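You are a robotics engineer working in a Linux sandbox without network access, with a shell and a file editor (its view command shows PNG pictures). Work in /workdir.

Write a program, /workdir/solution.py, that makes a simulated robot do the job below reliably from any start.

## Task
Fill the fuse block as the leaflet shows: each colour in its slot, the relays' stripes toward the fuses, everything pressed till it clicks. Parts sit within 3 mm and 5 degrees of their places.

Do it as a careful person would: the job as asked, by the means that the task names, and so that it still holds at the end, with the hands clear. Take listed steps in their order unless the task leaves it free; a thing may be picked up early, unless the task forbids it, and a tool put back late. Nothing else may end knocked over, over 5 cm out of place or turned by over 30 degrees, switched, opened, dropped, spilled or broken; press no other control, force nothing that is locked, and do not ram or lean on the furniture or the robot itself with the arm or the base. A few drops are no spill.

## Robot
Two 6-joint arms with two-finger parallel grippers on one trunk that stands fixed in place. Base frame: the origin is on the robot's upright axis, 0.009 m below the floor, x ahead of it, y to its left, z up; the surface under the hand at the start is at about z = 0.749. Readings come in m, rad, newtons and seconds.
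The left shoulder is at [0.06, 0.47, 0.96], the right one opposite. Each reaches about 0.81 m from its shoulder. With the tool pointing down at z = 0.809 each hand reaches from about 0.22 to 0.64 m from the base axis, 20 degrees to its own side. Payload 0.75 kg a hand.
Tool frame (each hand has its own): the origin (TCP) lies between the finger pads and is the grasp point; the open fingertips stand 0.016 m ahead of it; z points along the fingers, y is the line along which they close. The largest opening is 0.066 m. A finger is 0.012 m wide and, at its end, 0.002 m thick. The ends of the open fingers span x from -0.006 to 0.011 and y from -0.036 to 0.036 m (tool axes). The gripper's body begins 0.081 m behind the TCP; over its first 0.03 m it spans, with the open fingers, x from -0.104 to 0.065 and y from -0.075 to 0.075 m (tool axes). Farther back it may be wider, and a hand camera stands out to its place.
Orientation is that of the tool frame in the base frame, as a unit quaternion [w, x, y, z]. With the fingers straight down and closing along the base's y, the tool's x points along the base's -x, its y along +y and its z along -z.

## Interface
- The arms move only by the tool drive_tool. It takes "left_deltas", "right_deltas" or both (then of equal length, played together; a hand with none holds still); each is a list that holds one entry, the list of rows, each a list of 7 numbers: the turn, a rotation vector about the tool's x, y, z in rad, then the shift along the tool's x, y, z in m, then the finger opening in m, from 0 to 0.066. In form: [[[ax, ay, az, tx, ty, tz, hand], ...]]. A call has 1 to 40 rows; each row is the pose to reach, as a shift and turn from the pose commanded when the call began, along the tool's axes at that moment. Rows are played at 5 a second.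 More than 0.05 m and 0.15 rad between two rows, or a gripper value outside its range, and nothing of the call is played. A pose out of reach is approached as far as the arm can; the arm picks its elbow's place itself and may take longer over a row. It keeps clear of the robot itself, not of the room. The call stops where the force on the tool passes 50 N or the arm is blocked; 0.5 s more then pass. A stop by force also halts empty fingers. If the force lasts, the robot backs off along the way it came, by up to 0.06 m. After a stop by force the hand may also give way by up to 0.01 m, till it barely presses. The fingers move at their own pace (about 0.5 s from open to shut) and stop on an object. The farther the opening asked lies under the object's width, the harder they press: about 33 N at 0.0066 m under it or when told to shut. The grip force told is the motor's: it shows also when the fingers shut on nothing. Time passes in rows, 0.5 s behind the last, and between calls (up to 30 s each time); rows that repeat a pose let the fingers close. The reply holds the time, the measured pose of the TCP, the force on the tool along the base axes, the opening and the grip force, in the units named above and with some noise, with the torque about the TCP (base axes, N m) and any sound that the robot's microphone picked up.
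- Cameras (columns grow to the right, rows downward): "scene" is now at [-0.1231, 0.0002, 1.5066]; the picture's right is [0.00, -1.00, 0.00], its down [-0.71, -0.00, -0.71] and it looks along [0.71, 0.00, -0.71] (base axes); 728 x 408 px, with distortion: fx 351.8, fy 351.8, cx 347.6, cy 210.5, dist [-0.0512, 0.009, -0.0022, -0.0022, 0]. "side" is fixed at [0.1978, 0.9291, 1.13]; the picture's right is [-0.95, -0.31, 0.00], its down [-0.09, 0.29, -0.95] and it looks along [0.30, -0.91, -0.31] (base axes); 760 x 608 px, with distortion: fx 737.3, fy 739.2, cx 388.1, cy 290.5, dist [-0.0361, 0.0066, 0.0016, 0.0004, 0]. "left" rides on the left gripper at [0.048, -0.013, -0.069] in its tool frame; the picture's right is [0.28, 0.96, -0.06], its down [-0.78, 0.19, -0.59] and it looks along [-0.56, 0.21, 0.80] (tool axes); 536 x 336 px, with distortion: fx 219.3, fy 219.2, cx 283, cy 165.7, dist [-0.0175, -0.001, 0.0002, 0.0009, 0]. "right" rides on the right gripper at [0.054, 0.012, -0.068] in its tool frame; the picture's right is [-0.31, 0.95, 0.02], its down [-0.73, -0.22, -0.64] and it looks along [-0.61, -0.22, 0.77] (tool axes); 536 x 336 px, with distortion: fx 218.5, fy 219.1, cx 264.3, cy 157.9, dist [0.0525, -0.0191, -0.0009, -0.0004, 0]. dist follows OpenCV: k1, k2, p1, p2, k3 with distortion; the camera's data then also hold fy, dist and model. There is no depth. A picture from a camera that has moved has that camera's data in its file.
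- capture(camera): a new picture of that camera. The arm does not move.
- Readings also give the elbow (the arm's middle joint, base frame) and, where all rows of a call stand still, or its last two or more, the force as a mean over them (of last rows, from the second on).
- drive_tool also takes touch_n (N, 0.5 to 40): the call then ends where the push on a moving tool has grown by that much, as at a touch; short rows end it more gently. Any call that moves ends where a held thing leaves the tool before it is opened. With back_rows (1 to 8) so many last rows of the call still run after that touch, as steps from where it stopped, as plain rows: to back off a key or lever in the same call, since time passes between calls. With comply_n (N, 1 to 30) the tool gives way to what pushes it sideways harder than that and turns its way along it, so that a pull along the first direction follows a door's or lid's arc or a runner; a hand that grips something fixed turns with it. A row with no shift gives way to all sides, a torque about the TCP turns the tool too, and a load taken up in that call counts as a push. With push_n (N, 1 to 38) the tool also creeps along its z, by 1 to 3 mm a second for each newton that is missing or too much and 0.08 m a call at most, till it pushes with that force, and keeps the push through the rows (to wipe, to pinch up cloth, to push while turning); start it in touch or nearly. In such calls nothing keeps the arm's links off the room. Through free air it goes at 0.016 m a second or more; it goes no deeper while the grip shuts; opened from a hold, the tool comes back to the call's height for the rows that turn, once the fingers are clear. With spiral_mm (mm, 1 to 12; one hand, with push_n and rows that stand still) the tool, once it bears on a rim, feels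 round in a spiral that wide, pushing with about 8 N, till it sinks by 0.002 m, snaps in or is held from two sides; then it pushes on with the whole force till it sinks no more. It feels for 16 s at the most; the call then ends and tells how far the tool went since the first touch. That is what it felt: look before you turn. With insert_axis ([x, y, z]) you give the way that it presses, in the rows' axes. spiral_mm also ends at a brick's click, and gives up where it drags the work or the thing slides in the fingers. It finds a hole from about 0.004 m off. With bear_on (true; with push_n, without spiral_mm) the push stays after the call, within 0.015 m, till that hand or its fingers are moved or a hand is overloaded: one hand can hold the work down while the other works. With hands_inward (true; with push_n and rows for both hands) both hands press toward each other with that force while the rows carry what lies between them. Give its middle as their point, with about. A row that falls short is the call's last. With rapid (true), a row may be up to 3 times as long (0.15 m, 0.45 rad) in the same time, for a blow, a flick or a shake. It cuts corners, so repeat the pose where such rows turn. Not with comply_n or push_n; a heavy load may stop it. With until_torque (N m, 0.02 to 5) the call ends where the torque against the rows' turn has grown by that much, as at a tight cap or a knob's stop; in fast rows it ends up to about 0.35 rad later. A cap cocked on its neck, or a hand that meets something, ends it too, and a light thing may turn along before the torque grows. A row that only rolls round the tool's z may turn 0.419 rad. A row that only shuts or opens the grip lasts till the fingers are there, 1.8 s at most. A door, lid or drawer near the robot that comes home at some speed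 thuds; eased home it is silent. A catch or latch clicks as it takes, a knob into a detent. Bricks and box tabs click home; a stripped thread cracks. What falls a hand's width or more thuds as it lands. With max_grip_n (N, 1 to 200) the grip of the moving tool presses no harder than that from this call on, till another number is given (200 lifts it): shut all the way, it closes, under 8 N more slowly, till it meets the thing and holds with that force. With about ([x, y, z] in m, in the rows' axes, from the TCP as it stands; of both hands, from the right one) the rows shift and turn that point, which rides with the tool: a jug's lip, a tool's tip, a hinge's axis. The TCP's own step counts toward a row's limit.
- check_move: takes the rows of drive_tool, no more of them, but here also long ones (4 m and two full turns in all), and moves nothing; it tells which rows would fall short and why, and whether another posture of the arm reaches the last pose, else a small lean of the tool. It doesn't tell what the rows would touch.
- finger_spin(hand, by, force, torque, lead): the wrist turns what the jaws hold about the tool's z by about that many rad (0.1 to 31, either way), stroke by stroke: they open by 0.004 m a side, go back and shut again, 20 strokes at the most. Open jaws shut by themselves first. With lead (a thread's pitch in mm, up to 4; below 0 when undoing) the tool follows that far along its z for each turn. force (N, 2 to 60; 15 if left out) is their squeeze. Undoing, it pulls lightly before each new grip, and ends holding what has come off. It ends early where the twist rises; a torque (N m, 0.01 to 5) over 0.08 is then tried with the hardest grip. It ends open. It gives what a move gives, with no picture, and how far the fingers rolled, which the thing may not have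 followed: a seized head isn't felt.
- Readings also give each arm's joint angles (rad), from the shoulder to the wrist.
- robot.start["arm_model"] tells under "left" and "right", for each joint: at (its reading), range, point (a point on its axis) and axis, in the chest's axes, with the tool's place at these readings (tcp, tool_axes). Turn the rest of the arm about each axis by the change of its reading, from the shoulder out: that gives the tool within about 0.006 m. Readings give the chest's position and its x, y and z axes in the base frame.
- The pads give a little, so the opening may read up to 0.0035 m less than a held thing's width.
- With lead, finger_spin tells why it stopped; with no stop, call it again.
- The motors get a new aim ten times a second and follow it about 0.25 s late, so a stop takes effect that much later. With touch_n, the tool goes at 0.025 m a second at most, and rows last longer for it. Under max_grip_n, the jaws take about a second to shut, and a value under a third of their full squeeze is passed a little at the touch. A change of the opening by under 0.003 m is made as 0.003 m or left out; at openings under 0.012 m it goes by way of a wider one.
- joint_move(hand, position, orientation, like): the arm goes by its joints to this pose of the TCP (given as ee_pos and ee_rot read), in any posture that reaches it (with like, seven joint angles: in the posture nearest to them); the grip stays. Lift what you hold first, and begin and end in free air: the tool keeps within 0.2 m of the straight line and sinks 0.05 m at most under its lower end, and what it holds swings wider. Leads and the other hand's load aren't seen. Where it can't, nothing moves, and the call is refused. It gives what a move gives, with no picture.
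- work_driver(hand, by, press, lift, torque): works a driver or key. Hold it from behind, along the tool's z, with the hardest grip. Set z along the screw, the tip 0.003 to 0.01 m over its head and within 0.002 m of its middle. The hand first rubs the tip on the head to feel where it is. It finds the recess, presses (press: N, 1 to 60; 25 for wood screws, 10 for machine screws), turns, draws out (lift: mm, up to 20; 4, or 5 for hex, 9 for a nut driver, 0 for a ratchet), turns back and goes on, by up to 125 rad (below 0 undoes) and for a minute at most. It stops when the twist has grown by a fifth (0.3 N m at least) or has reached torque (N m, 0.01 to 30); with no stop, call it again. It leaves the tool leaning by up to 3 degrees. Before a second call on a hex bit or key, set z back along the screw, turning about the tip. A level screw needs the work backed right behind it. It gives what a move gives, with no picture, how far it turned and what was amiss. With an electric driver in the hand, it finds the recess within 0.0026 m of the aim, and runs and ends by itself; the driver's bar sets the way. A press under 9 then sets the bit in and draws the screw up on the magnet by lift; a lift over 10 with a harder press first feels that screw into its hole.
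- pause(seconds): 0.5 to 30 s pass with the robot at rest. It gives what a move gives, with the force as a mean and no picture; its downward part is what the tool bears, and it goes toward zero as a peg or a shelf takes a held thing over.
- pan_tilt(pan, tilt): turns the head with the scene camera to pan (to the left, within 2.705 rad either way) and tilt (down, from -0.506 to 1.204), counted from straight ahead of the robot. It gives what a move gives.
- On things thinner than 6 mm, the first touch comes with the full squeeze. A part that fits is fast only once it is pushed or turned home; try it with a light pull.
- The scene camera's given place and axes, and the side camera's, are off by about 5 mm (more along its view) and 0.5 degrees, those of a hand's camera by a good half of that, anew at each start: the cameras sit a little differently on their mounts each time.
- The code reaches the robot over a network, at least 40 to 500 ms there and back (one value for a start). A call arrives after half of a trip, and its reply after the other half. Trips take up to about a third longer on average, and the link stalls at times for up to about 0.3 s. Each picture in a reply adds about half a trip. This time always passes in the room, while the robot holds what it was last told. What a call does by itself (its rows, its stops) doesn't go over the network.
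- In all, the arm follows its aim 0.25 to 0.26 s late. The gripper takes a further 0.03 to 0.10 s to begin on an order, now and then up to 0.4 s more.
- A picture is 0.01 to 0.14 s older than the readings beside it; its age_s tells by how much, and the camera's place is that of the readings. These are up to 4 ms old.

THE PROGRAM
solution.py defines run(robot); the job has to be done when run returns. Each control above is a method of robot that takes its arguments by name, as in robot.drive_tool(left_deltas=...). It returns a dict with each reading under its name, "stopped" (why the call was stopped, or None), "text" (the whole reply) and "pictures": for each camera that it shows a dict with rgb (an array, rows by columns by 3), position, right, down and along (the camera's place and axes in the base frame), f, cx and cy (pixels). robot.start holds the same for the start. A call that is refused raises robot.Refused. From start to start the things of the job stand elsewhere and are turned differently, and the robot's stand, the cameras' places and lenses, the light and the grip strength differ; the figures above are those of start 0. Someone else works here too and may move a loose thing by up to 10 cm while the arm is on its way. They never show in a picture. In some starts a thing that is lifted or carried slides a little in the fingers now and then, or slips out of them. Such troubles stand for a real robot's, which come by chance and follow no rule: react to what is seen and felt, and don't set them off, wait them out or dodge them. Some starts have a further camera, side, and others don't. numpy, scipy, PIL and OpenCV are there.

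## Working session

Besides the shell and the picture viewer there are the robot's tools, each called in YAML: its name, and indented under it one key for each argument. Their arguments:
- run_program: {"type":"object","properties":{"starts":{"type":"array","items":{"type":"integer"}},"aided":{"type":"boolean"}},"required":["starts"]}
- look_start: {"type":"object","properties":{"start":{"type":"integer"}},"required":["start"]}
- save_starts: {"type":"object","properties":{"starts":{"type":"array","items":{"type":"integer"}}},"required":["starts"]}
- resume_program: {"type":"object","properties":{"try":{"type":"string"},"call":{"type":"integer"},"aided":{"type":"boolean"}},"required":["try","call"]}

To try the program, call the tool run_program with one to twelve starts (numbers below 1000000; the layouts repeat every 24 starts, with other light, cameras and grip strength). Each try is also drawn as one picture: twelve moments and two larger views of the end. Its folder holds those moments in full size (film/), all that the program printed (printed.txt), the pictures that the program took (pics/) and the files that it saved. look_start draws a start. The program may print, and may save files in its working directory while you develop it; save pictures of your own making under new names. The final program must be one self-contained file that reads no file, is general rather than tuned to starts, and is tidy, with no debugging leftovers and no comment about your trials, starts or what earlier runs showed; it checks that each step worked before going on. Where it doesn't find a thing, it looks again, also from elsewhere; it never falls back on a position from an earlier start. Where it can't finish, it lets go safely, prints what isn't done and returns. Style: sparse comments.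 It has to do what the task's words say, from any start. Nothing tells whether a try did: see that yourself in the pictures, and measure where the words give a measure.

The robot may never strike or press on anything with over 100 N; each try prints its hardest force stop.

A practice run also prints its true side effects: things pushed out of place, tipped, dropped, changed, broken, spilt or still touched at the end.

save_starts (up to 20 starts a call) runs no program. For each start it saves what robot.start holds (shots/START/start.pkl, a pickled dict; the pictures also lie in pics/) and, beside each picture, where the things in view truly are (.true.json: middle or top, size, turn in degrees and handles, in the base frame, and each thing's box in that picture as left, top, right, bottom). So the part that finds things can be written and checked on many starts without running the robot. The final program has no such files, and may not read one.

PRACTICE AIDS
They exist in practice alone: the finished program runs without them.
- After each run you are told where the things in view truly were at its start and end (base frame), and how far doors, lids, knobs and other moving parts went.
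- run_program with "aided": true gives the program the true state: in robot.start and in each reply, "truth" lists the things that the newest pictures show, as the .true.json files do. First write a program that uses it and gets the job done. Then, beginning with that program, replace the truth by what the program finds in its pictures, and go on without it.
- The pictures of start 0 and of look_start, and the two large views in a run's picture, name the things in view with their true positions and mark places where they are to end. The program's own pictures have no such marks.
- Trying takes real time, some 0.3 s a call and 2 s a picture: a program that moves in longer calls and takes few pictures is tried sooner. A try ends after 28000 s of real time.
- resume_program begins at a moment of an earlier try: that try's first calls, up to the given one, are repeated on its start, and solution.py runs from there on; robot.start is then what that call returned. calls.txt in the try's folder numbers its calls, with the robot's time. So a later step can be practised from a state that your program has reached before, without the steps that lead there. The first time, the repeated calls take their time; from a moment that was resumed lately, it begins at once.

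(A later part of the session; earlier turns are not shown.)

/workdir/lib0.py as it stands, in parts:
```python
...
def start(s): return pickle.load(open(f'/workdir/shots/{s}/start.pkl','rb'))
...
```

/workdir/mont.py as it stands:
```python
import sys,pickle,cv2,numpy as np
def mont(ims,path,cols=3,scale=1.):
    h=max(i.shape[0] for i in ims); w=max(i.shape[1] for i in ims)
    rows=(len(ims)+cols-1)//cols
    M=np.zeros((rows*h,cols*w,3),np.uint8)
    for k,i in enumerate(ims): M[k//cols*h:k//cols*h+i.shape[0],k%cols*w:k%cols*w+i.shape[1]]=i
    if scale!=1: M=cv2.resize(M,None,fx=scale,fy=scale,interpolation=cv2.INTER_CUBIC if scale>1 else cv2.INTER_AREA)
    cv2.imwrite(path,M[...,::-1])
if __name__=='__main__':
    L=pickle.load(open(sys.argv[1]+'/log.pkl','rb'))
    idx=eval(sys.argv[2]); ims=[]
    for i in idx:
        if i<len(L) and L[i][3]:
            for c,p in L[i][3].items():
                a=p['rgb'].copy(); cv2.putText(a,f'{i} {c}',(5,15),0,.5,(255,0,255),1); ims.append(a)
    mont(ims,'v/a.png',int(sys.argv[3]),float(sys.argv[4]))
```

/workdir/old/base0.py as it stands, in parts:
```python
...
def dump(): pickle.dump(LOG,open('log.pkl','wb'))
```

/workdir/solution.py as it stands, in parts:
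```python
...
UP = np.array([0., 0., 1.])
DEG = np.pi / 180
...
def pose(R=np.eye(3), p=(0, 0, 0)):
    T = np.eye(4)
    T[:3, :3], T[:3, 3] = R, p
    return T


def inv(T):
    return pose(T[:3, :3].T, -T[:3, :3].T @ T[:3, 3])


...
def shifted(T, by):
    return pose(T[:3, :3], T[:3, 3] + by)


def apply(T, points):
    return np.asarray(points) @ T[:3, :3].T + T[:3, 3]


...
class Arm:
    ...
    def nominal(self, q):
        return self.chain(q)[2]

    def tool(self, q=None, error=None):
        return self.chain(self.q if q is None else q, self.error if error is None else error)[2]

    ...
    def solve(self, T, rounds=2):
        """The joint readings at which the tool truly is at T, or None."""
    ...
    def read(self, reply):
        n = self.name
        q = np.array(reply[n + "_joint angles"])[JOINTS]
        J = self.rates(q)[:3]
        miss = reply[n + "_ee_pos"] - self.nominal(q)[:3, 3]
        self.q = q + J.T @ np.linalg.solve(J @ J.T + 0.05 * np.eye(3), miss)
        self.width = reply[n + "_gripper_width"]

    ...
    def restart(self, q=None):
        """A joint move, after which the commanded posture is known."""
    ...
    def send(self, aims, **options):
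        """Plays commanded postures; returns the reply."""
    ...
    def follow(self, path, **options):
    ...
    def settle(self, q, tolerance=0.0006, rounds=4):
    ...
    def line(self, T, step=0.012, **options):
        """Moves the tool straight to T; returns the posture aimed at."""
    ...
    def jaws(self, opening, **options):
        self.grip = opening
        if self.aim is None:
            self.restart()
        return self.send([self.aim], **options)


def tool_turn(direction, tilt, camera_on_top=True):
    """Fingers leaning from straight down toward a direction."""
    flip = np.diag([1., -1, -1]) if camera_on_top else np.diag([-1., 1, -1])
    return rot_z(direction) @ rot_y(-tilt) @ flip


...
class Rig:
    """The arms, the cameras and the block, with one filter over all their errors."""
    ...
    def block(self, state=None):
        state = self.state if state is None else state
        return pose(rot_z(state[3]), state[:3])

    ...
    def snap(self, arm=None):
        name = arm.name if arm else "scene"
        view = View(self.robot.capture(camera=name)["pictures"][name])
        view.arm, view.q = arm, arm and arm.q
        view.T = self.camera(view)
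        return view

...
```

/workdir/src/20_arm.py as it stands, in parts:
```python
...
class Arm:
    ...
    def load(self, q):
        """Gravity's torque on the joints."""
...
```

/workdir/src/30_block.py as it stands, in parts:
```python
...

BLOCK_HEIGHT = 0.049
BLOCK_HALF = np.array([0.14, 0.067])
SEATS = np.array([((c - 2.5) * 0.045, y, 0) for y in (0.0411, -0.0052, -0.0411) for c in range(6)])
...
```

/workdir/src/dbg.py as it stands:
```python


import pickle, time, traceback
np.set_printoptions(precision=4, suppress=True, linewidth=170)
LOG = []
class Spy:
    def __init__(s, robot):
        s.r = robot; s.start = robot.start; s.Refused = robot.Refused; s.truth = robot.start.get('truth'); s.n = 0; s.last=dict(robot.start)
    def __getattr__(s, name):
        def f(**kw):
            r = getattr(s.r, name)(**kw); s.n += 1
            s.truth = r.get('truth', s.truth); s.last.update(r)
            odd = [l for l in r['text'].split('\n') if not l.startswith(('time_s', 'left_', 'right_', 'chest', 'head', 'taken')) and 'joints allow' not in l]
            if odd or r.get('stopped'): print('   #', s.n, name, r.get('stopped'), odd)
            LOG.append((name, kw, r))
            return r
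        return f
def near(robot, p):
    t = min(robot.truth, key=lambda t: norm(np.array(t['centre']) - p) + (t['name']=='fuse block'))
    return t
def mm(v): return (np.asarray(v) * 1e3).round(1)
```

run_program:
  starts: [0]
  aided: true

```text
start 0: the program ran to its end; ended at 163 s after 160 calls; force stops 0; side effects: pdc fuse is still touched; picture: runs/006_start0/film.png
truly, at the start (base frame, m): fuse block middle [0.497, 0.038, 0.783], turned -88.0 degrees; cube relay middle [0.457, -0.374, 0.763], turned 73.0 degrees; cube relay middle [0.469, 0.372, 0.777], turned 151.0 degrees; cube relay middle [0.478, 0.318, 0.777], turned 45.0 degrees; cube relay middle [0.377, -0.257, 0.763], turned 149.0 degrees; cube relay middle [0.527, -0.131, 0.763], turned -63.0 degrees; flasher can middle [0.652, -0.326, 0.764], turned 25.0 degrees; blade fuse middle [0.515, 0.453, 0.753], turned 159.0 degrees; blade fuse middle [0.351, 0.414, 0.753], turned 6.0 degrees; blade fuse middle [0.681, 0.342, 0.753], turned 148.0 degrees; blade fuse middle [0.406, 0.209, 0.758], turned 85.0 degrees; blade fuse middle [0.387, 0.043, 0.753], turned -170.0 degrees; blade fuse middle [0.543, 0.214, 0.753], turned 173.0 degrees; blade fuse middle [0.517, -0.293, 0.776], turned -92.0 degrees; blade fuse middle [0.49, -0.285, 0.774], turned 99.0 degrees; blade fuse middle [0.709, 0.283, 0.753], turned 21.0 degrees
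truly, at the end (base frame, m): fuse block middle [0.497, 0.038, 0.783], turned -88.0 degrees; cube relay middle [0.457, -0.374, 0.763], turned 73.0 degrees; cube relay middle [0.469, 0.372, 0.777], turned 151.0 degrees; cube relay middle [0.478, 0.318, 0.777], turned 45.0 degrees; cube relay middle [0.377, -0.257, 0.763], turned 149.0 degrees; cube relay middle [0.527, -0.131, 0.763], turned -63.0 degrees; flasher can middle [0.652, -0.326, 0.764], turned 25.0 degrees; blade fuse middle [0.515, 0.453, 0.753], turned 159.0 degrees; blade fuse middle [0.351, 0.414, 0.753], turned 6.0 degrees; blade fuse middle [0.681, 0.342, 0.753], turned 148.0 degrees; blade fuse middle [0.406, 0.209, 0.758], turned 85.0 degrees; blade fuse middle [0.387, 0.043, 0.753], turned -170.0 degrees; blade fuse middle [0.543, 0.214, 0.753], turned 173.0 degrees; blade fuse middle [0.494, -0.03, 0.824], turned -88.0 degrees; blade fuse middle [0.49, -0.285, 0.774], turned 99.0 degrees; blade fuse middle [0.709, 0.283, 0.753], turned 21.0 degrees
] [-0.4, -1.2, 4.0] 0.0279
87 (0, 0.016) -0.008 tool [-0.9 17.3 23.4] part [-0.2 17.1 15.8] -88.0 1 [0.799, 0.833] [-3.4, -4.6, 5.1] 0.0279
89 (0, 0.016) -0.016 tool [-2.8 19.5 23.6] part [-2.1 19.2 15.8] -88.0 2 [0.799, 0.833] [-1.1, -1.6, 8.9] 0.0279
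95 (0.005, 0) 0.004 tool [ 5.  -0.5 27.5] part [ 6.2 -1.1 19.8] -88.0 0 [0.803, 0.837] [0.8, 2.5, -1.3] 0.0279
97 (0.005, 0) -0.003 tool [ 5.   0.4 24. ] part [ 6.2 -0.1 15.8] -88.0 0 [0.799, 0.834] [2.7, 2.3, 1.5] 0.0279
99 (0.005, 0) -0.008 tool [ 4.2  1.4 23.2] part [ 5.3  0.9 15.8] -88.0 1 [0.799, 0.833] [-4.4, -4.6, 7.7] 0.0279
101 (0.005, 0) -0.016 tool [ 3.6  1.8 23.1] part [ 4.3  1.  15.8] -88.0 0 [0.799, 0.833] [-11.0, -12.7, 14.2] 0.0279
110 (0, 0.004) 0.004 tool [-0.9  4.4 30.3] part [-0.6  4.1 22.8] -88.0 1 [0.806, 0.84] [0.6, 3.6, 0.0] 0.0279
112 (0, 0.004) -0.003 tool [-0.7  5.3 26.5] part [ 0.4  4.1 18.8] -88.0 1 [0.802, 0.836] [-0.7, -0.2, 2.4] 0.0279
114 (0, 0.004) -0.008 tool [-0.5  5.5 23.6] part [ 0.4  5.1 15.8] -88.0 1 [0.799, 0.833] [-0.7, -3.0, 4.7] 0.0279
116 (0, 0.004) -0.016 tool [-1.9  7.9 23.5] part [-0.5  7.1 15.8] -88.0 0 [0.799, 0.833] [-5.3, -7.7, 9.2] 0.0279
125 (0.003, 0) 0.004 tool [ 3.5 -0.9 27.1] part [ 4.2 -2.  19.8] -88.0 1 [0.802, 0.837] [-2.3, -2.8, -2.4] 0.0279
127 (0.003, 0) -0.003 tool [ 2.7 -0.7 23.5] part [ 4.2 -1.  15.8] -88.0 1 [0.799, 0.833] [-4.4, -6.2, 1.4] 0.0279
129 (0.003, 0) -0.008 tool [ 0.2  0.4 20.9] part [ 1.2  0.1 12.8] -88.0 1 [0.796, 0.831] [-2.0, -2.3, 3.8] 0.0279
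131 (0.003, 0) -0.016 tool [ 0.3  0.2 12.1] part [ 1.2 -0.9  4.8] -88.0 1 [0.787, 0.822] [0.1, 0.8, 1.6] 0.0279
140 (0, 0.002) 0.004 tool [ 0.6  1.5 27.4] part [ 1.3  1.1 19.8] -88.0 1 [0.803, 0.837] [-3.5, -4.8, -1.0] 0.0279
142 (0, 0.002) -0.003 tool [ 1.1  1.7 22.6] part [ 2.3  1.  14.8] -88.0 1 [0.798, 0.833] [-4.4, -7.2, 3.1] 0.0279
144 (0, 0.002) -0.008 tool [ 0.3  2.1 23.2] part [ 1.3  1.1 15.8] -88.0 1 [0.799, 0.833] [-7.4, -7.5, 9.0] 0.0279
146 (0, 0.002) -0.016 tool [-0.7  1.8 22.6] part [ 0.3  1.1 14.8] -88.0 2 [0.798, 0.833] [-9.2, -9.0, 10.2] 0.0279
153 (0, 0) 0.004 tool [ 0.7 -0.3 27.5] part [ 1.2 -0.9 19.8] -88.0 2 [0.803, 0.837] [3.3, 5.8, 0.2] 0.0279
155 (0, 0) -0.003 tool [ 0.2  0.3 22.2] part [ 1.2 -0.9 14.8] -88.0 2 [0.798, 0.832] [-0.5, -1.0, 2.0] 0.0279
157 (0, 0) -0.008 tool [-0.5  0.2 18.3] part [ 0.2 -0.9 10.8] -88.0 2 [0.794, 0.828] [1.0, 3.0, 0.6] 0.0279
159 (0, 0) -0.016 tool [-0.5  0.9 11.7] part [0.2 0.1 3.8] -88.0 2 [0.787, 0.821] [-5.5, -8.8, 4.3] 0.0279
```

```bash
cd /workdir; ls src; head -24 runs/006_start0/printed.txt | cut -c1-260; python3 - <<'E'
import pickle,cv2
from mont import mont
L=pickle.load(open('runs/006_start0/log.pkl','rb'))
P=[(i,p['rgb']) for i,l in enumerate(L) if l[0]=='capture' for c,p in l[2]['pictures'].items() if c=='right']
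mont([p for i,p in P[5:9]+P[-4:-3]+P[-1:]],'v/a.png',3)
E
```

```text
10_geometry.py
20_arm.py
30_block.py
40_rig.py
dbg.py
left [ 0.  -2.1  5.6 -1.5 -5.1 -3.3] 4 [-0.8 -2.   5.8  0.3 -1.9  1.7] [1.  1.2 0.5] 29 chi 0.0 [ 0.5009  0.0447  0.8009 -1.4939] 10.7
left [-0.6 -0.4  1.5  0.  -2.2 -2.1] 0 [-0.6 -0.4  1.5  0.  -2.2 -2.1] [0.5 0.3 0. ] 27 chi 2.6 [ 0.4973  0.0361  0.8043 -1.5351] 13.8
left [ 2.1  0.3  1.7  0.1 -2.3 -3. ] 1 [ 0.3 -0.2  0.8  1.2 -0.8  1. ] [0.1 0.2 0.1] 30 chi 2.5 [ 0.4968  0.0364  0.8022 -1.5374] 18.4
left [-1.1 -0.1  1.4  0.1 -0.6  4.5] 3 [-0.1  0.  -1.   1.3 -1.   1.5] [ 0.4  0.4 -0.1] 26 chi 3.0 [ 0.4969  0.036   0.8009 -1.5398] 25.9
left [-1.2  5.6 -2.3  1.7 -2.  -2. ] 3 [ 0.6  0.3 -1.4  1.8  1.8  0. ] [ 0.   0.2 -0.1] 25 chi 1.0 [ 0.4963  0.0361  0.801  -1.5401] 30.4
[ -0.3  -0.5  -6.3  15.2  -1.7 -53.6  -1.6  -2.3   1.7  -0.8  -1.5   0.2   0.    0.   -0.   -2.    0.9   0.3  -0.1   0.1  -0.5] [[-0.1 -3.2 -0.8 -1.1 -2.8 -1.6]
 [-0.2  0.2  1.6  2.4  1.3 -1. ]]
right [-4.6  8.8 -4.  -0.2 -8.8 -0.8] 4 [-0.2 -1.7 -2.2  1.6 -3.1 -0.8] [-1.1  1.1 -1.4] 20 chi 7.9 [ 0.4939  0.0369  0.8011 -1.544 ] 38.3
right [ 0.9 -1.7 -3.3 -8.6  2.3  9. ] 4 [ 0.3  0.5  0.3 -0.1  2.   2. ] [0.3 0.6 0.4] 25 chi 2.2 [ 0.4957  0.0379  0.8008 -1.5396] 44.6
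right [-0.7 -4.1  2.9  3.2 -3.9 -3. ] 4 [-0.4 -0.5  4.7 -0.8  0.7  3. ] [-1.9 -0.5  0.6] 25 chi 1.3 [ 0.496   0.0383  0.8011 -1.5388] 51.7
right [ 4.  -5.7  9.8 -8.6 -2.1 12.8] 4 [-0.   3.  -2.  -2.6  1.1  3.8] [-0.2  0.1  1. ] 24 chi 1.6 [ 0.4964  0.0383  0.8005 -1.5387] 60.0
right [-1.3 -2.7  0.6  4.1 -3.1  2.5] 4 [-1.2  2.  -5.1  4.  -1.4 -0.5] [ 0.7 -0.9  0.4] 21 chi 2.2 [ 0.4968  0.0389  0.8002 -1.5376] 65.2
[-21.9  -1.4   1.8  66.   -0.9 -64.6  -0.6   2.3   2.4   2.   -0.9  -1.9   0.6  -1.2   0.8  -0.3  -1.8  -0.5   0.3   0.    0.1] [[ 1.2  0.2 -3.4 -3.5 -2.8  0.4]
 [-1.1  1.5 -1.1  5.6  5.5  3.8]]
STATE [0.49684030042334304, 0.03887996266971409, 0.8001708342624527, -1.5376097200617447, 0.0, 0.0, 0.0, 0.0, 0.0, 0.0, -0.003423958400540166, -0.0009915081750882578, -0.0056875866914517645, 0.01508775318714203, -0.0017951164720665872, -0.05368760469010799, -0
width 0.0279 32.9
{'name': 'blade fuse', 'centre': [0.517, -0.293, 0.865], 'size': [0.029, 0.009, 0.034], 'yaw': -92.0, 'tilt': 0, 'foot_top_z': [0.848, 0.882]} 0.0279
83 (0, 0.016) 0.004 tool [ 0.2 15.9 28.8] part [ 0.7 15.1 20.8] -88.0 0 [0.804, 0.839] [1.3, 2.8, -1.0] 0.0279
85 (0, 0.016) -0.003 tool [ 0.5 16.3 23.7] part [ 1.8 16.1 15.8] -88.0 1 [0.799, 0.833] [-0.4, -1.2, 4.0] 0.0279
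87 (0, 0.016) -0.008 tool [-0.9 17.3 23.4] part [-0.2 17.1 15.8] -88.0 1 [0.799, 0.833] [-3.4, -4.6, 5.1] 0.0279
89 (0, 0.016) -0.016 tool [-2.8 19.5 23.6] part [-2.1 19.2 15.8] -88.0 2 [0.799, 0.833] [-1.1, -1.6, 8.9] 0.0279
95 (0.005, 0) 0.004 tool [ 5.  -0.5 27.5] part [ 6.2 -1.1 19.8] -88.0 0 [0.803, 0.837] [0.8, 2.5, -1.3] 0.0279
97 (0.005, 0) -0.003 tool [ 5.   0.4 24. ] part [ 6.2 -0.1 15.8] -88.0 0 [0.799, 0.834] [2.7, 2.3, 1.5] 0.0279
99 (0.005, 0) -0.008 tool [ 4.2  1.4 23.2] part [ 5.3  0.9 15.8] -88.0 1 [0.799, 0.833] [-4.4, -4.6, 7.7] 0.0279
```

View /workdir/v/a.png

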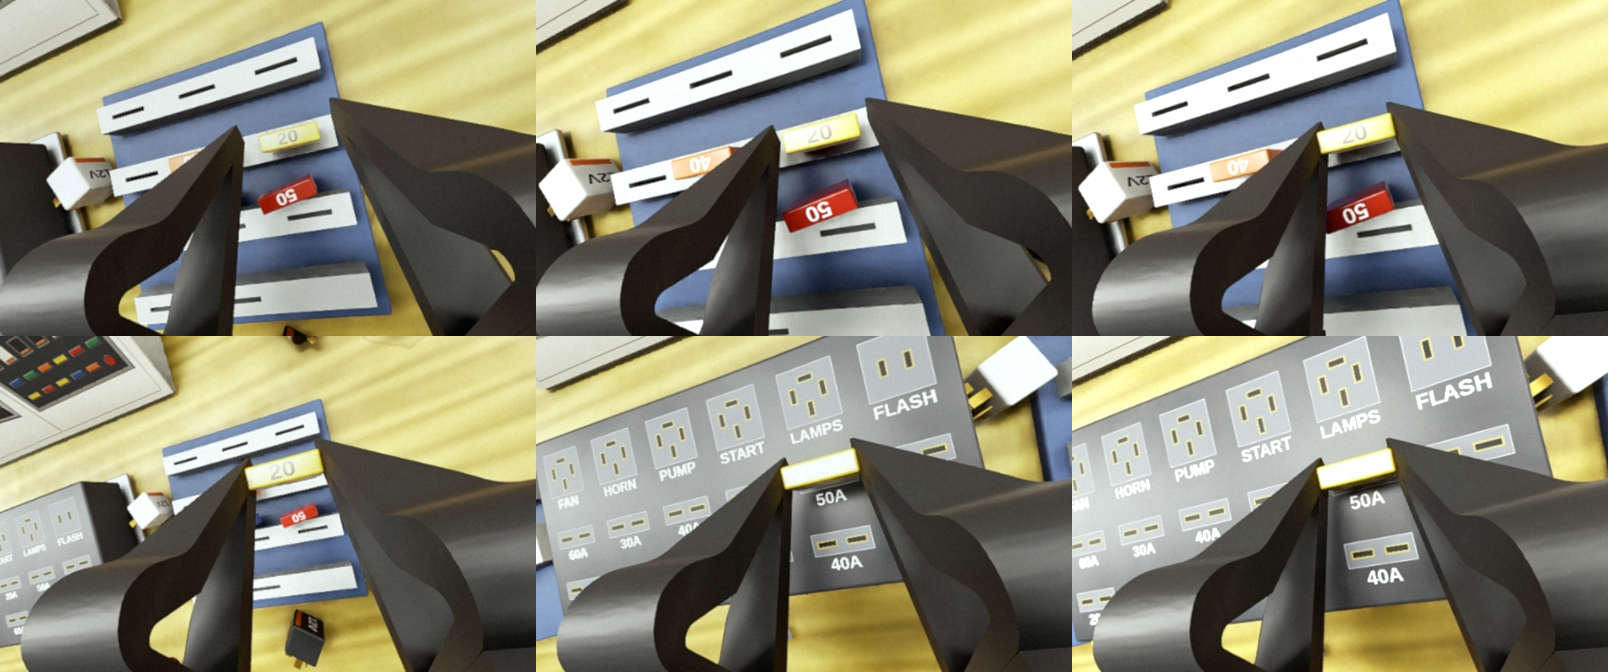

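```bash
cd /workdir; sed -i 's/^BLOCK_HEIGHT = 0.049/BLOCK_HEIGHT = 0.050/' src/30_block.py; grep STATE runs/006_start0/printed.txt | sed 's/STATE /STATE=/; s/\] \([0-9]*\)$/] #\1/' > state0.py; tail -c 20 state0.py; sed -n 60,80p runs/006_start0/calls.txt | tr '\n' ';'
cat > xh.py <<'E'
def run(robot):
    live=robot.start
    robot=Spy(robot); robot.start={**pickle.load(open('/workdir/shots/0/start.pkl','rb')),**{k:v for k,v in live.items() if k!='pictures'}}
    try: main(robot)
    except Exception: print(traceback.format_exc())
    finally: pickle.dump(LOG,open('log.pkl','wb'))
E
cat > x1.py <<'E'
def main(robot):
    rig=Rig(robot); L,R=rig.arms; rig.state[:]=STATE; a=R; a.grip=0; G=np.array([0,0,.009])
    B=rig.block(); Rm=tool_turn(rig.state[3]+np.pi/2,40*DEG)
    def show(tag,k):
        rig.snap(a); t=near(robot,a.tool()[:3,3])
        print(robot.n,robot.last['time_s'],tag,'tool',mm(apply(inv(B),apply(a.tool(),G))-SEATS[k]),'part',mm(apply(inv(B),t['centre'])-SEATS[k]),t['yaw'],t['tilt'],robot.last['right_contact_force'],a.width)
    for mode in (0,1):
      for off in [(.0025,0),(0,.002),(-.002,-.002)]:
        seat=apply(B,SEATS[10]+[*off,0]); T=pose(Rm,seat+UP*.0235-Rm@G)
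        a.line(shifted(T,UP*.02),.03); a.settle(a.line(shifted(T,UP*.003)))
        a.line(shifted(T,UP*-.003),.004); show('touch',10)
        if mode==0:
            r=a.send([a.aim]*2,push_n=10,spiral_mm=4,insert_axis=(a.nominal(a.aim)[:3,:3].T@-UP).tolist()); a.aim=None
            show('spiral',10)
            d=a.nominal(a.q)[:3,:3].T@UP
            a.read(robot.drive_tool(right_deltas=[[[0,0,0,*(d*k).tolist(),0] for k in (.01,.02,.03,.04,.05,.06)]]))
            a.restart()
        else:
            path=[a.solve(shifted(T,[r*np.cos(p),r*np.sin(p),-.006])) for r,p in zip(np.linspace(.0008,.0036,32),np.arange(32)*np.pi/4)]
            for i in range(0,32,4):
                a.follow(path[i:i+4]); p=apply(inv(B),apply(a.tool(),G))-SEATS[10]; print('    ',mm(p),mm(apply(inv(B),apply(a.tool(path[i+3]),G))-SEATS[10]))
                if p[2]<.021: break
            show('own',10)
            a.line(shifted(a.tool(),UP*.02))
    seat=apply(B,SEATS[9]+[-.0005,.0003,0]); T=pose(Rm,seat+UP*.0235-Rm@G)
    a.line(shifted(T,UP*.02),.03); a.settle(a.line(shifted(T,UP*.003)))
    for dz in (-.005,-.012,-.02,-.03,-.04,-.05,-.06):
        a.line(shifted(T,UP*dz),.02) if dz>-.015 else a.follow([a.solve(shifted(T,UP*dz))]); show(dz,9)
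        if 'click' in robot.last['text']: break
    a.line(a.tool()); show('relax',9)
    a.jaws(.04); show('open',9); a.line(shifted(a.tool(),UP*.04)); show('up',9)
E
cat src/[1-4]*.py src/dbg.py state0.py xh.py x1.py > solution.py
```

```text
0775746316e-05] #57
60 70.6 s drive_tool;61 71.4 s drive_tool;62 72.2 s drive_tool;63 73.0 s drive_tool;64 73.8 s drive_tool;65 73.9 s capture;66 75.6 s drive_tool;67 76.4 s drive_tool;68 77.3 s drive_tool;69 78.1 s drive_tool;70 78.9 s drive_tool;71 79.0 s capture;72 80.1 s drive_tool;73 80.2 s capture;74 83.2 s drive_tool;75 83.3 s capture;76 87.0 s drive_tool;77 88.2 s drive_tool;78 89.0 s drive_tool;79 89.8 s drive_tool;80 90.6 s drive_tool;
```

resume_program:
  try: "runs/006_start0"
  call: 76
  aided: true

```text
start 0: the program ran to its end; ended at 222 s after 114 calls; force stops 0; side effects: none; picture: runs/007_start0/film.png
truly, at the start (base frame, m): fuse block middle [0.497, 0.038, 0.783], turned -88.0 degrees; cube relay middle [0.457, -0.374, 0.763], turned 73.0 degrees; cube relay middle [0.469, 0.372, 0.777], turned 151.0 degrees; cube relay middle [0.478, 0.318, 0.777], turned 45.0 degrees; cube relay middle [0.377, -0.257, 0.763], turned 149.0 degrees; cube relay middle [0.527, -0.131, 0.763], turned -63.0 degrees; flasher can middle [0.652, -0.326, 0.764], turned 25.0 degrees; blade fuse middle [0.515, 0.453, 0.753], turned 159.0 degrees; blade fuse middle [0.351, 0.414, 0.753], turned 6.0 degrees; blade fuse middle [0.681, 0.342, 0.753], turned 148.0 degrees; blade fuse middle [0.406, 0.209, 0.758], turned 85.0 degrees; blade fuse middle [0.387, 0.043, 0.753], turned -170.0 degrees; blade fuse middle [0.543, 0.214, 0.753], turned 173.0 degrees; blade fuse middle [0.517, -0.293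, 0.776], turned -92.0 degrees; blade fuse middle [0.49, -0.285, 0.774], turned 99.0 degrees; blade fuse middle [0.709, 0.283, 0.753], turned 21.0 degrees
truly, at the end (base frame, m): fuse block middle [0.495, 0.036, 0.783], turned -89.0 degrees; cube relay middle [0.457, -0.374, 0.763], turned 73.0 degrees; cube relay middle [0.469, 0.372, 0.777], turned 151.0 degrees; cube relay middle [0.478, 0.318, 0.777], turned 45.0 degrees; cube relay middle [0.377, -0.257, 0.763], turned 149.0 degrees; cube relay middle [0.527, -0.131, 0.763], turned -63.0 degrees; flasher can middle [0.652, -0.326, 0.764], turned 25.0 degrees; blade fuse middle [0.515, 0.453, 0.753], turned 159.0 degrees; blade fuse middle [0.351, 0.414, 0.753], turned 6.0 degrees; blade fuse middle [0.681, 0.342, 0.753], turned 148.0 degrees; blade fuse middle [0.406, 0.209, 0.758], turned 85.0 degrees; blade fuse middle [0.387, 0.043, 0.753], turned -170.0 degrees; blade fuse middle [0.543, 0.214, 0.753], turned 173.0 degrees; blade fuse middle [0.521, 0.033, 0.803], turned -88.0 degrees; blade fuse middle [0.49, -0.285, 0.774], turned 99.0 degrees; blade fuse middle [0.709, 0.283, 0.753], turned 21.0 degrees
 the commanded pose is now the measured one']
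35 144.2 spiral tool [ 1.1 -2.9 11.5] part [ 2.1 -3.   3.8] -88.0 2 [1.5, 3.3, 1.3] 0.0279
45 154.3 touch tool [ 1.8  0.  23.7] part [ 3.2 -1.  15.8] -88.0 0 [-2.1, -2.4, 2.4] 0.0279
     [ 0.7  0.5 23.5] [ 1.7 -0.7 17.5]
     [ 1.6  1.8 23.4] [ 3.5  1.  17.5]
     [ 0.8  1.8 23.2] [ 1.2 -1.2 17.5]
     [ 0.3  2.5 23.5] [ 4.1  1.5 17.5]
     [ 0.8 -0.6 23.2] [ 0.7 -1.7 17.5]
     [ 1.8 -2.4 19.1] [ 4.6  2.  17.5]
52 163.0 own tool [ 1.8 -2.4 19.1] part [ 3.1 -3.  11.8] -88.0 1 [-6.3, -7.0, 1.5] 0.0279
61 171.6 touch tool [-1.2  1.9 23.2] part [-0.7  1.1 15.8] -88.0 1 [0.7, 1.7, 2.7] 0.0279
     [-1.7  2.5 23.3] [-0.8  1.3 17.5]
     [-2.1  6.3 23.4] [ 1.   3.  17.5]
     [-2.2  4.4 23.4] [-1.3  0.8 17.5]
     [-0.8  5.6 23.3] [ 1.6  3.5 17.5]
     [-2.6  2.8 23.3] [-1.8  0.3 17.5]
     [-1.8  5.3 23.2] [ 2.1  4.  17.5]
     [-3.4  3.1 23.2] [-2.4 -0.2 17.5]
     [-2.4  5.  23.4] [ 2.6  4.5 17.5]
70 183.1 own tool [-2.4  5.  23.4] part [-1.6  4.2 15.8] -88.0 0 [-6.8, -7.4, 4.1] 0.0279
79 191.5 touch tool [-2.5 -0.7 23.8] part [-1.8 -0.8 15.8] -88.0 0 [1.0, 0.8, 0.7] 0.0279
     [-3.2 -1.1 22.9] [-2.8 -2.7 17.5]
     [-3.2 -0.9 23. ] [-1.  -1.  17.5]
     [-3.2 -1.1 22.9] [-3.3 -3.2 17.5]
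     [-2.8  0.8 23.3] [-0.4 -0.5 17.5]
     [-6.5 -1.  23.4] [-3.8 -3.7 17.5]
     [-3.8 -0.9 23. ] [ 0.1 -0.  17.5]
     [-7.4 -2.4 23.3] [-4.4 -4.2 17.5]
     [-6.6 -4.3 23.3] [ 0.6  0.5 17.5]
88 203.1 own tool [-6.6 -4.3 23.3] part [-5.9 -4.7 15.8] -88.0 1 [-11.8, -10.7, 6.8] 0.0279
96 210.7 -0.005 tool [-2.3  0.7 23.3] part [-0.8  0.6 15.8] -88.0 0 [-0.4, 1.3, 3.0] 0.0279
98 211.9 -0.012 tool [-3.5  2.4 23.3] part [-2.7  1.7 15.8] -88.0 0 [-6.2, -9.4, 6.3] 0.0279
100 213.0 -0.02 tool [-5.2  5.1 23.2] part [-4.6  4.8 15.8] -88.0 1 [-0.9, 3.2, 11.5] 0.0279
102 214.0 -0.03 tool [-7.   6.1 23.1] part [-5.6  5.8 15.8] -88.0 1 [-6.4, -7.1, 16.9] 0.0282
104 214.9 -0.04 tool [-8.9  8.1 23. ] part [-7.6  6.9 15.8] -88.0 1 [-2.9, -3.2, 20.6] 0.0282
106 215.9 -0.05 tool [-10.7  10.5  22.5] part [-9.5  8.9 15.8] -87.0 1 [-8.7, -10.3, 25.7] 0.0282
108 216.9 -0.06 tool [-14.   14.6  21.9] part [-13.4  13.1  15.8] -86.0 3 [-8.6, -11.9, 29.7] 0.0286
110 217.9 relax tool [-15.   14.1  23.2] part [-14.4  13.1  16.8] -86.0 3 [-4.5, -8.5, 1.1] 0.0286
112 219.3 open tool [-14.9  14.4  23.7] part [-15.8  29.2   2.8] -88.0 90 [-6.4, -11.0, 2.4] 0.0405
114 221.4 up tool [-15.7  15.2  65.4] part [-15.8  29.2   2.8] -88.0 90 [0.2, -0.4, -3.9] 0.0405
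```

```bash
cd /workdir; d=$(ls -d runs/* | tail -1); echo $d; head -30 $d/printed.txt | cut -c1-260
```

```text
runs/007_start0
9 94.7 touch tool [ 2.8  0.5 23.5] part [ 4.2 -0.  15.8] -88.0 1 [-4.0, -5.4, 7.6] 0.0279
   # 10 drive_tool stopped in row 2 (right hand): it sank and bears again, or is held from two sides; the commanded pose is now the measured one ['the right tool went since the first touch: [-0.0017, 0.0025, -0.0121]', 'stopped in row 2 (right hand): it sank a
11 105.0 spiral tool [ 0.3 -1.1 11.7] part [ 1.2 -1.9  3.8] -87.0 2 [0.5, 3.4, 1.8] 0.0279
21 114.7 touch tool [-0.4  1.7 23.5] part [ 0.3  1.1 15.8] -88.0 0 [-2.1, -2.4, 3.6] 0.0279
   # 22 drive_tool stopped in row 2 (right hand): it sank and bears again, or is held from two sides; the commanded pose is now the measured one ['the right tool went since the first touch: [-0.0045, -0.0017, -0.012]', 'stopped in row 2 (right hand): it sank a
23 125.9 spiral tool [ 1.1 -1.7 11.5] part [ 2.2 -2.   3.8] -87.0 1 [1.5, 3.2, 1.8] 0.0279
33 135.7 touch tool [-3.2 -1.4 23.5] part [-1.8 -1.8 15.8] -88.0 0 [2.7, 2.3, 4.0] 0.0279
   # 34 drive_tool stopped in row 2 (right hand): it sank and bears again, or is held from two sides; the commanded pose is now the measured one ['the right tool went since the first touch: [-0.0025, -0.0049, -0.0119]', 'stopped in row 2 (right hand): it sank 
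35 144.2 spiral tool [ 1.1 -2.9 11.5] part [ 2.1 -3.   3.8] -88.0 2 [1.5, 3.3, 1.3] 0.0279
45 154.3 touch tool [ 1.8  0.  23.7] part [ 3.2 -1.  15.8] -88.0 0 [-2.1, -2.4, 2.4] 0.0279
     [ 0.7  0.5 23.5] [ 1.7 -0.7 17.5]
     [ 1.6  1.8 23.4] [ 3.5  1.  17.5]
     [ 0.8  1.8 23.2] [ 1.2 -1.2 17.5]
     [ 0.3  2.5 23.5] [ 4.1  1.5 17.5]
     [ 0.8 -0.6 23.2] [ 0.7 -1.7 17.5]
     [ 1.8 -2.4 19.1] [ 4.6  2.  17.5]
52 163.0 own tool [ 1.8 -2.4 19.1] part [ 3.1 -3.  11.8] -88.0 1 [-6.3, -7.0, 1.5] 0.0279
61 171.6 touch tool [-1.2  1.9 23.2] part [-0.7  1.1 15.8] -88.0 1 [0.7, 1.7, 2.7] 0.0279
     [-1.7  2.5 23.3] [-0.8  1.3 17.5]
     [-2.1  6.3 23.4] [ 1.   3.  17.5]
     [-2.2  4.4 23.4] [-1.3  0.8 17.5]
     [-0.8  5.6 23.3] [ 1.6  3.5 17.5]
     [-2.6  2.8 23.3] [-1.8  0.3 17.5]
     [-1.8  5.3 23.2] [ 2.1  4.  17.5]
     [-3.4  3.1 23.2] [-2.4 -0.2 17.5]
     [-2.4  5.  23.4] [ 2.6  4.5 17.5]
70 183.1 own tool [-2.4  5.  23.4] part [-1.6  4.2 15.8] -88.0 0 [-6.8, -7.4, 4.1] 0.0279
79 191.5 touch tool [-2.5 -0.7 23.8] part [-1.8 -0.8 15.8] -88.0 0 [1.0, 0.8, 0.7] 0.0279
     [-3.2 -1.1 22.9] [-2.8 -2.7 17.5]
     [-3.2 -0.9 23. ] [-1.  -1.  17.5]
```

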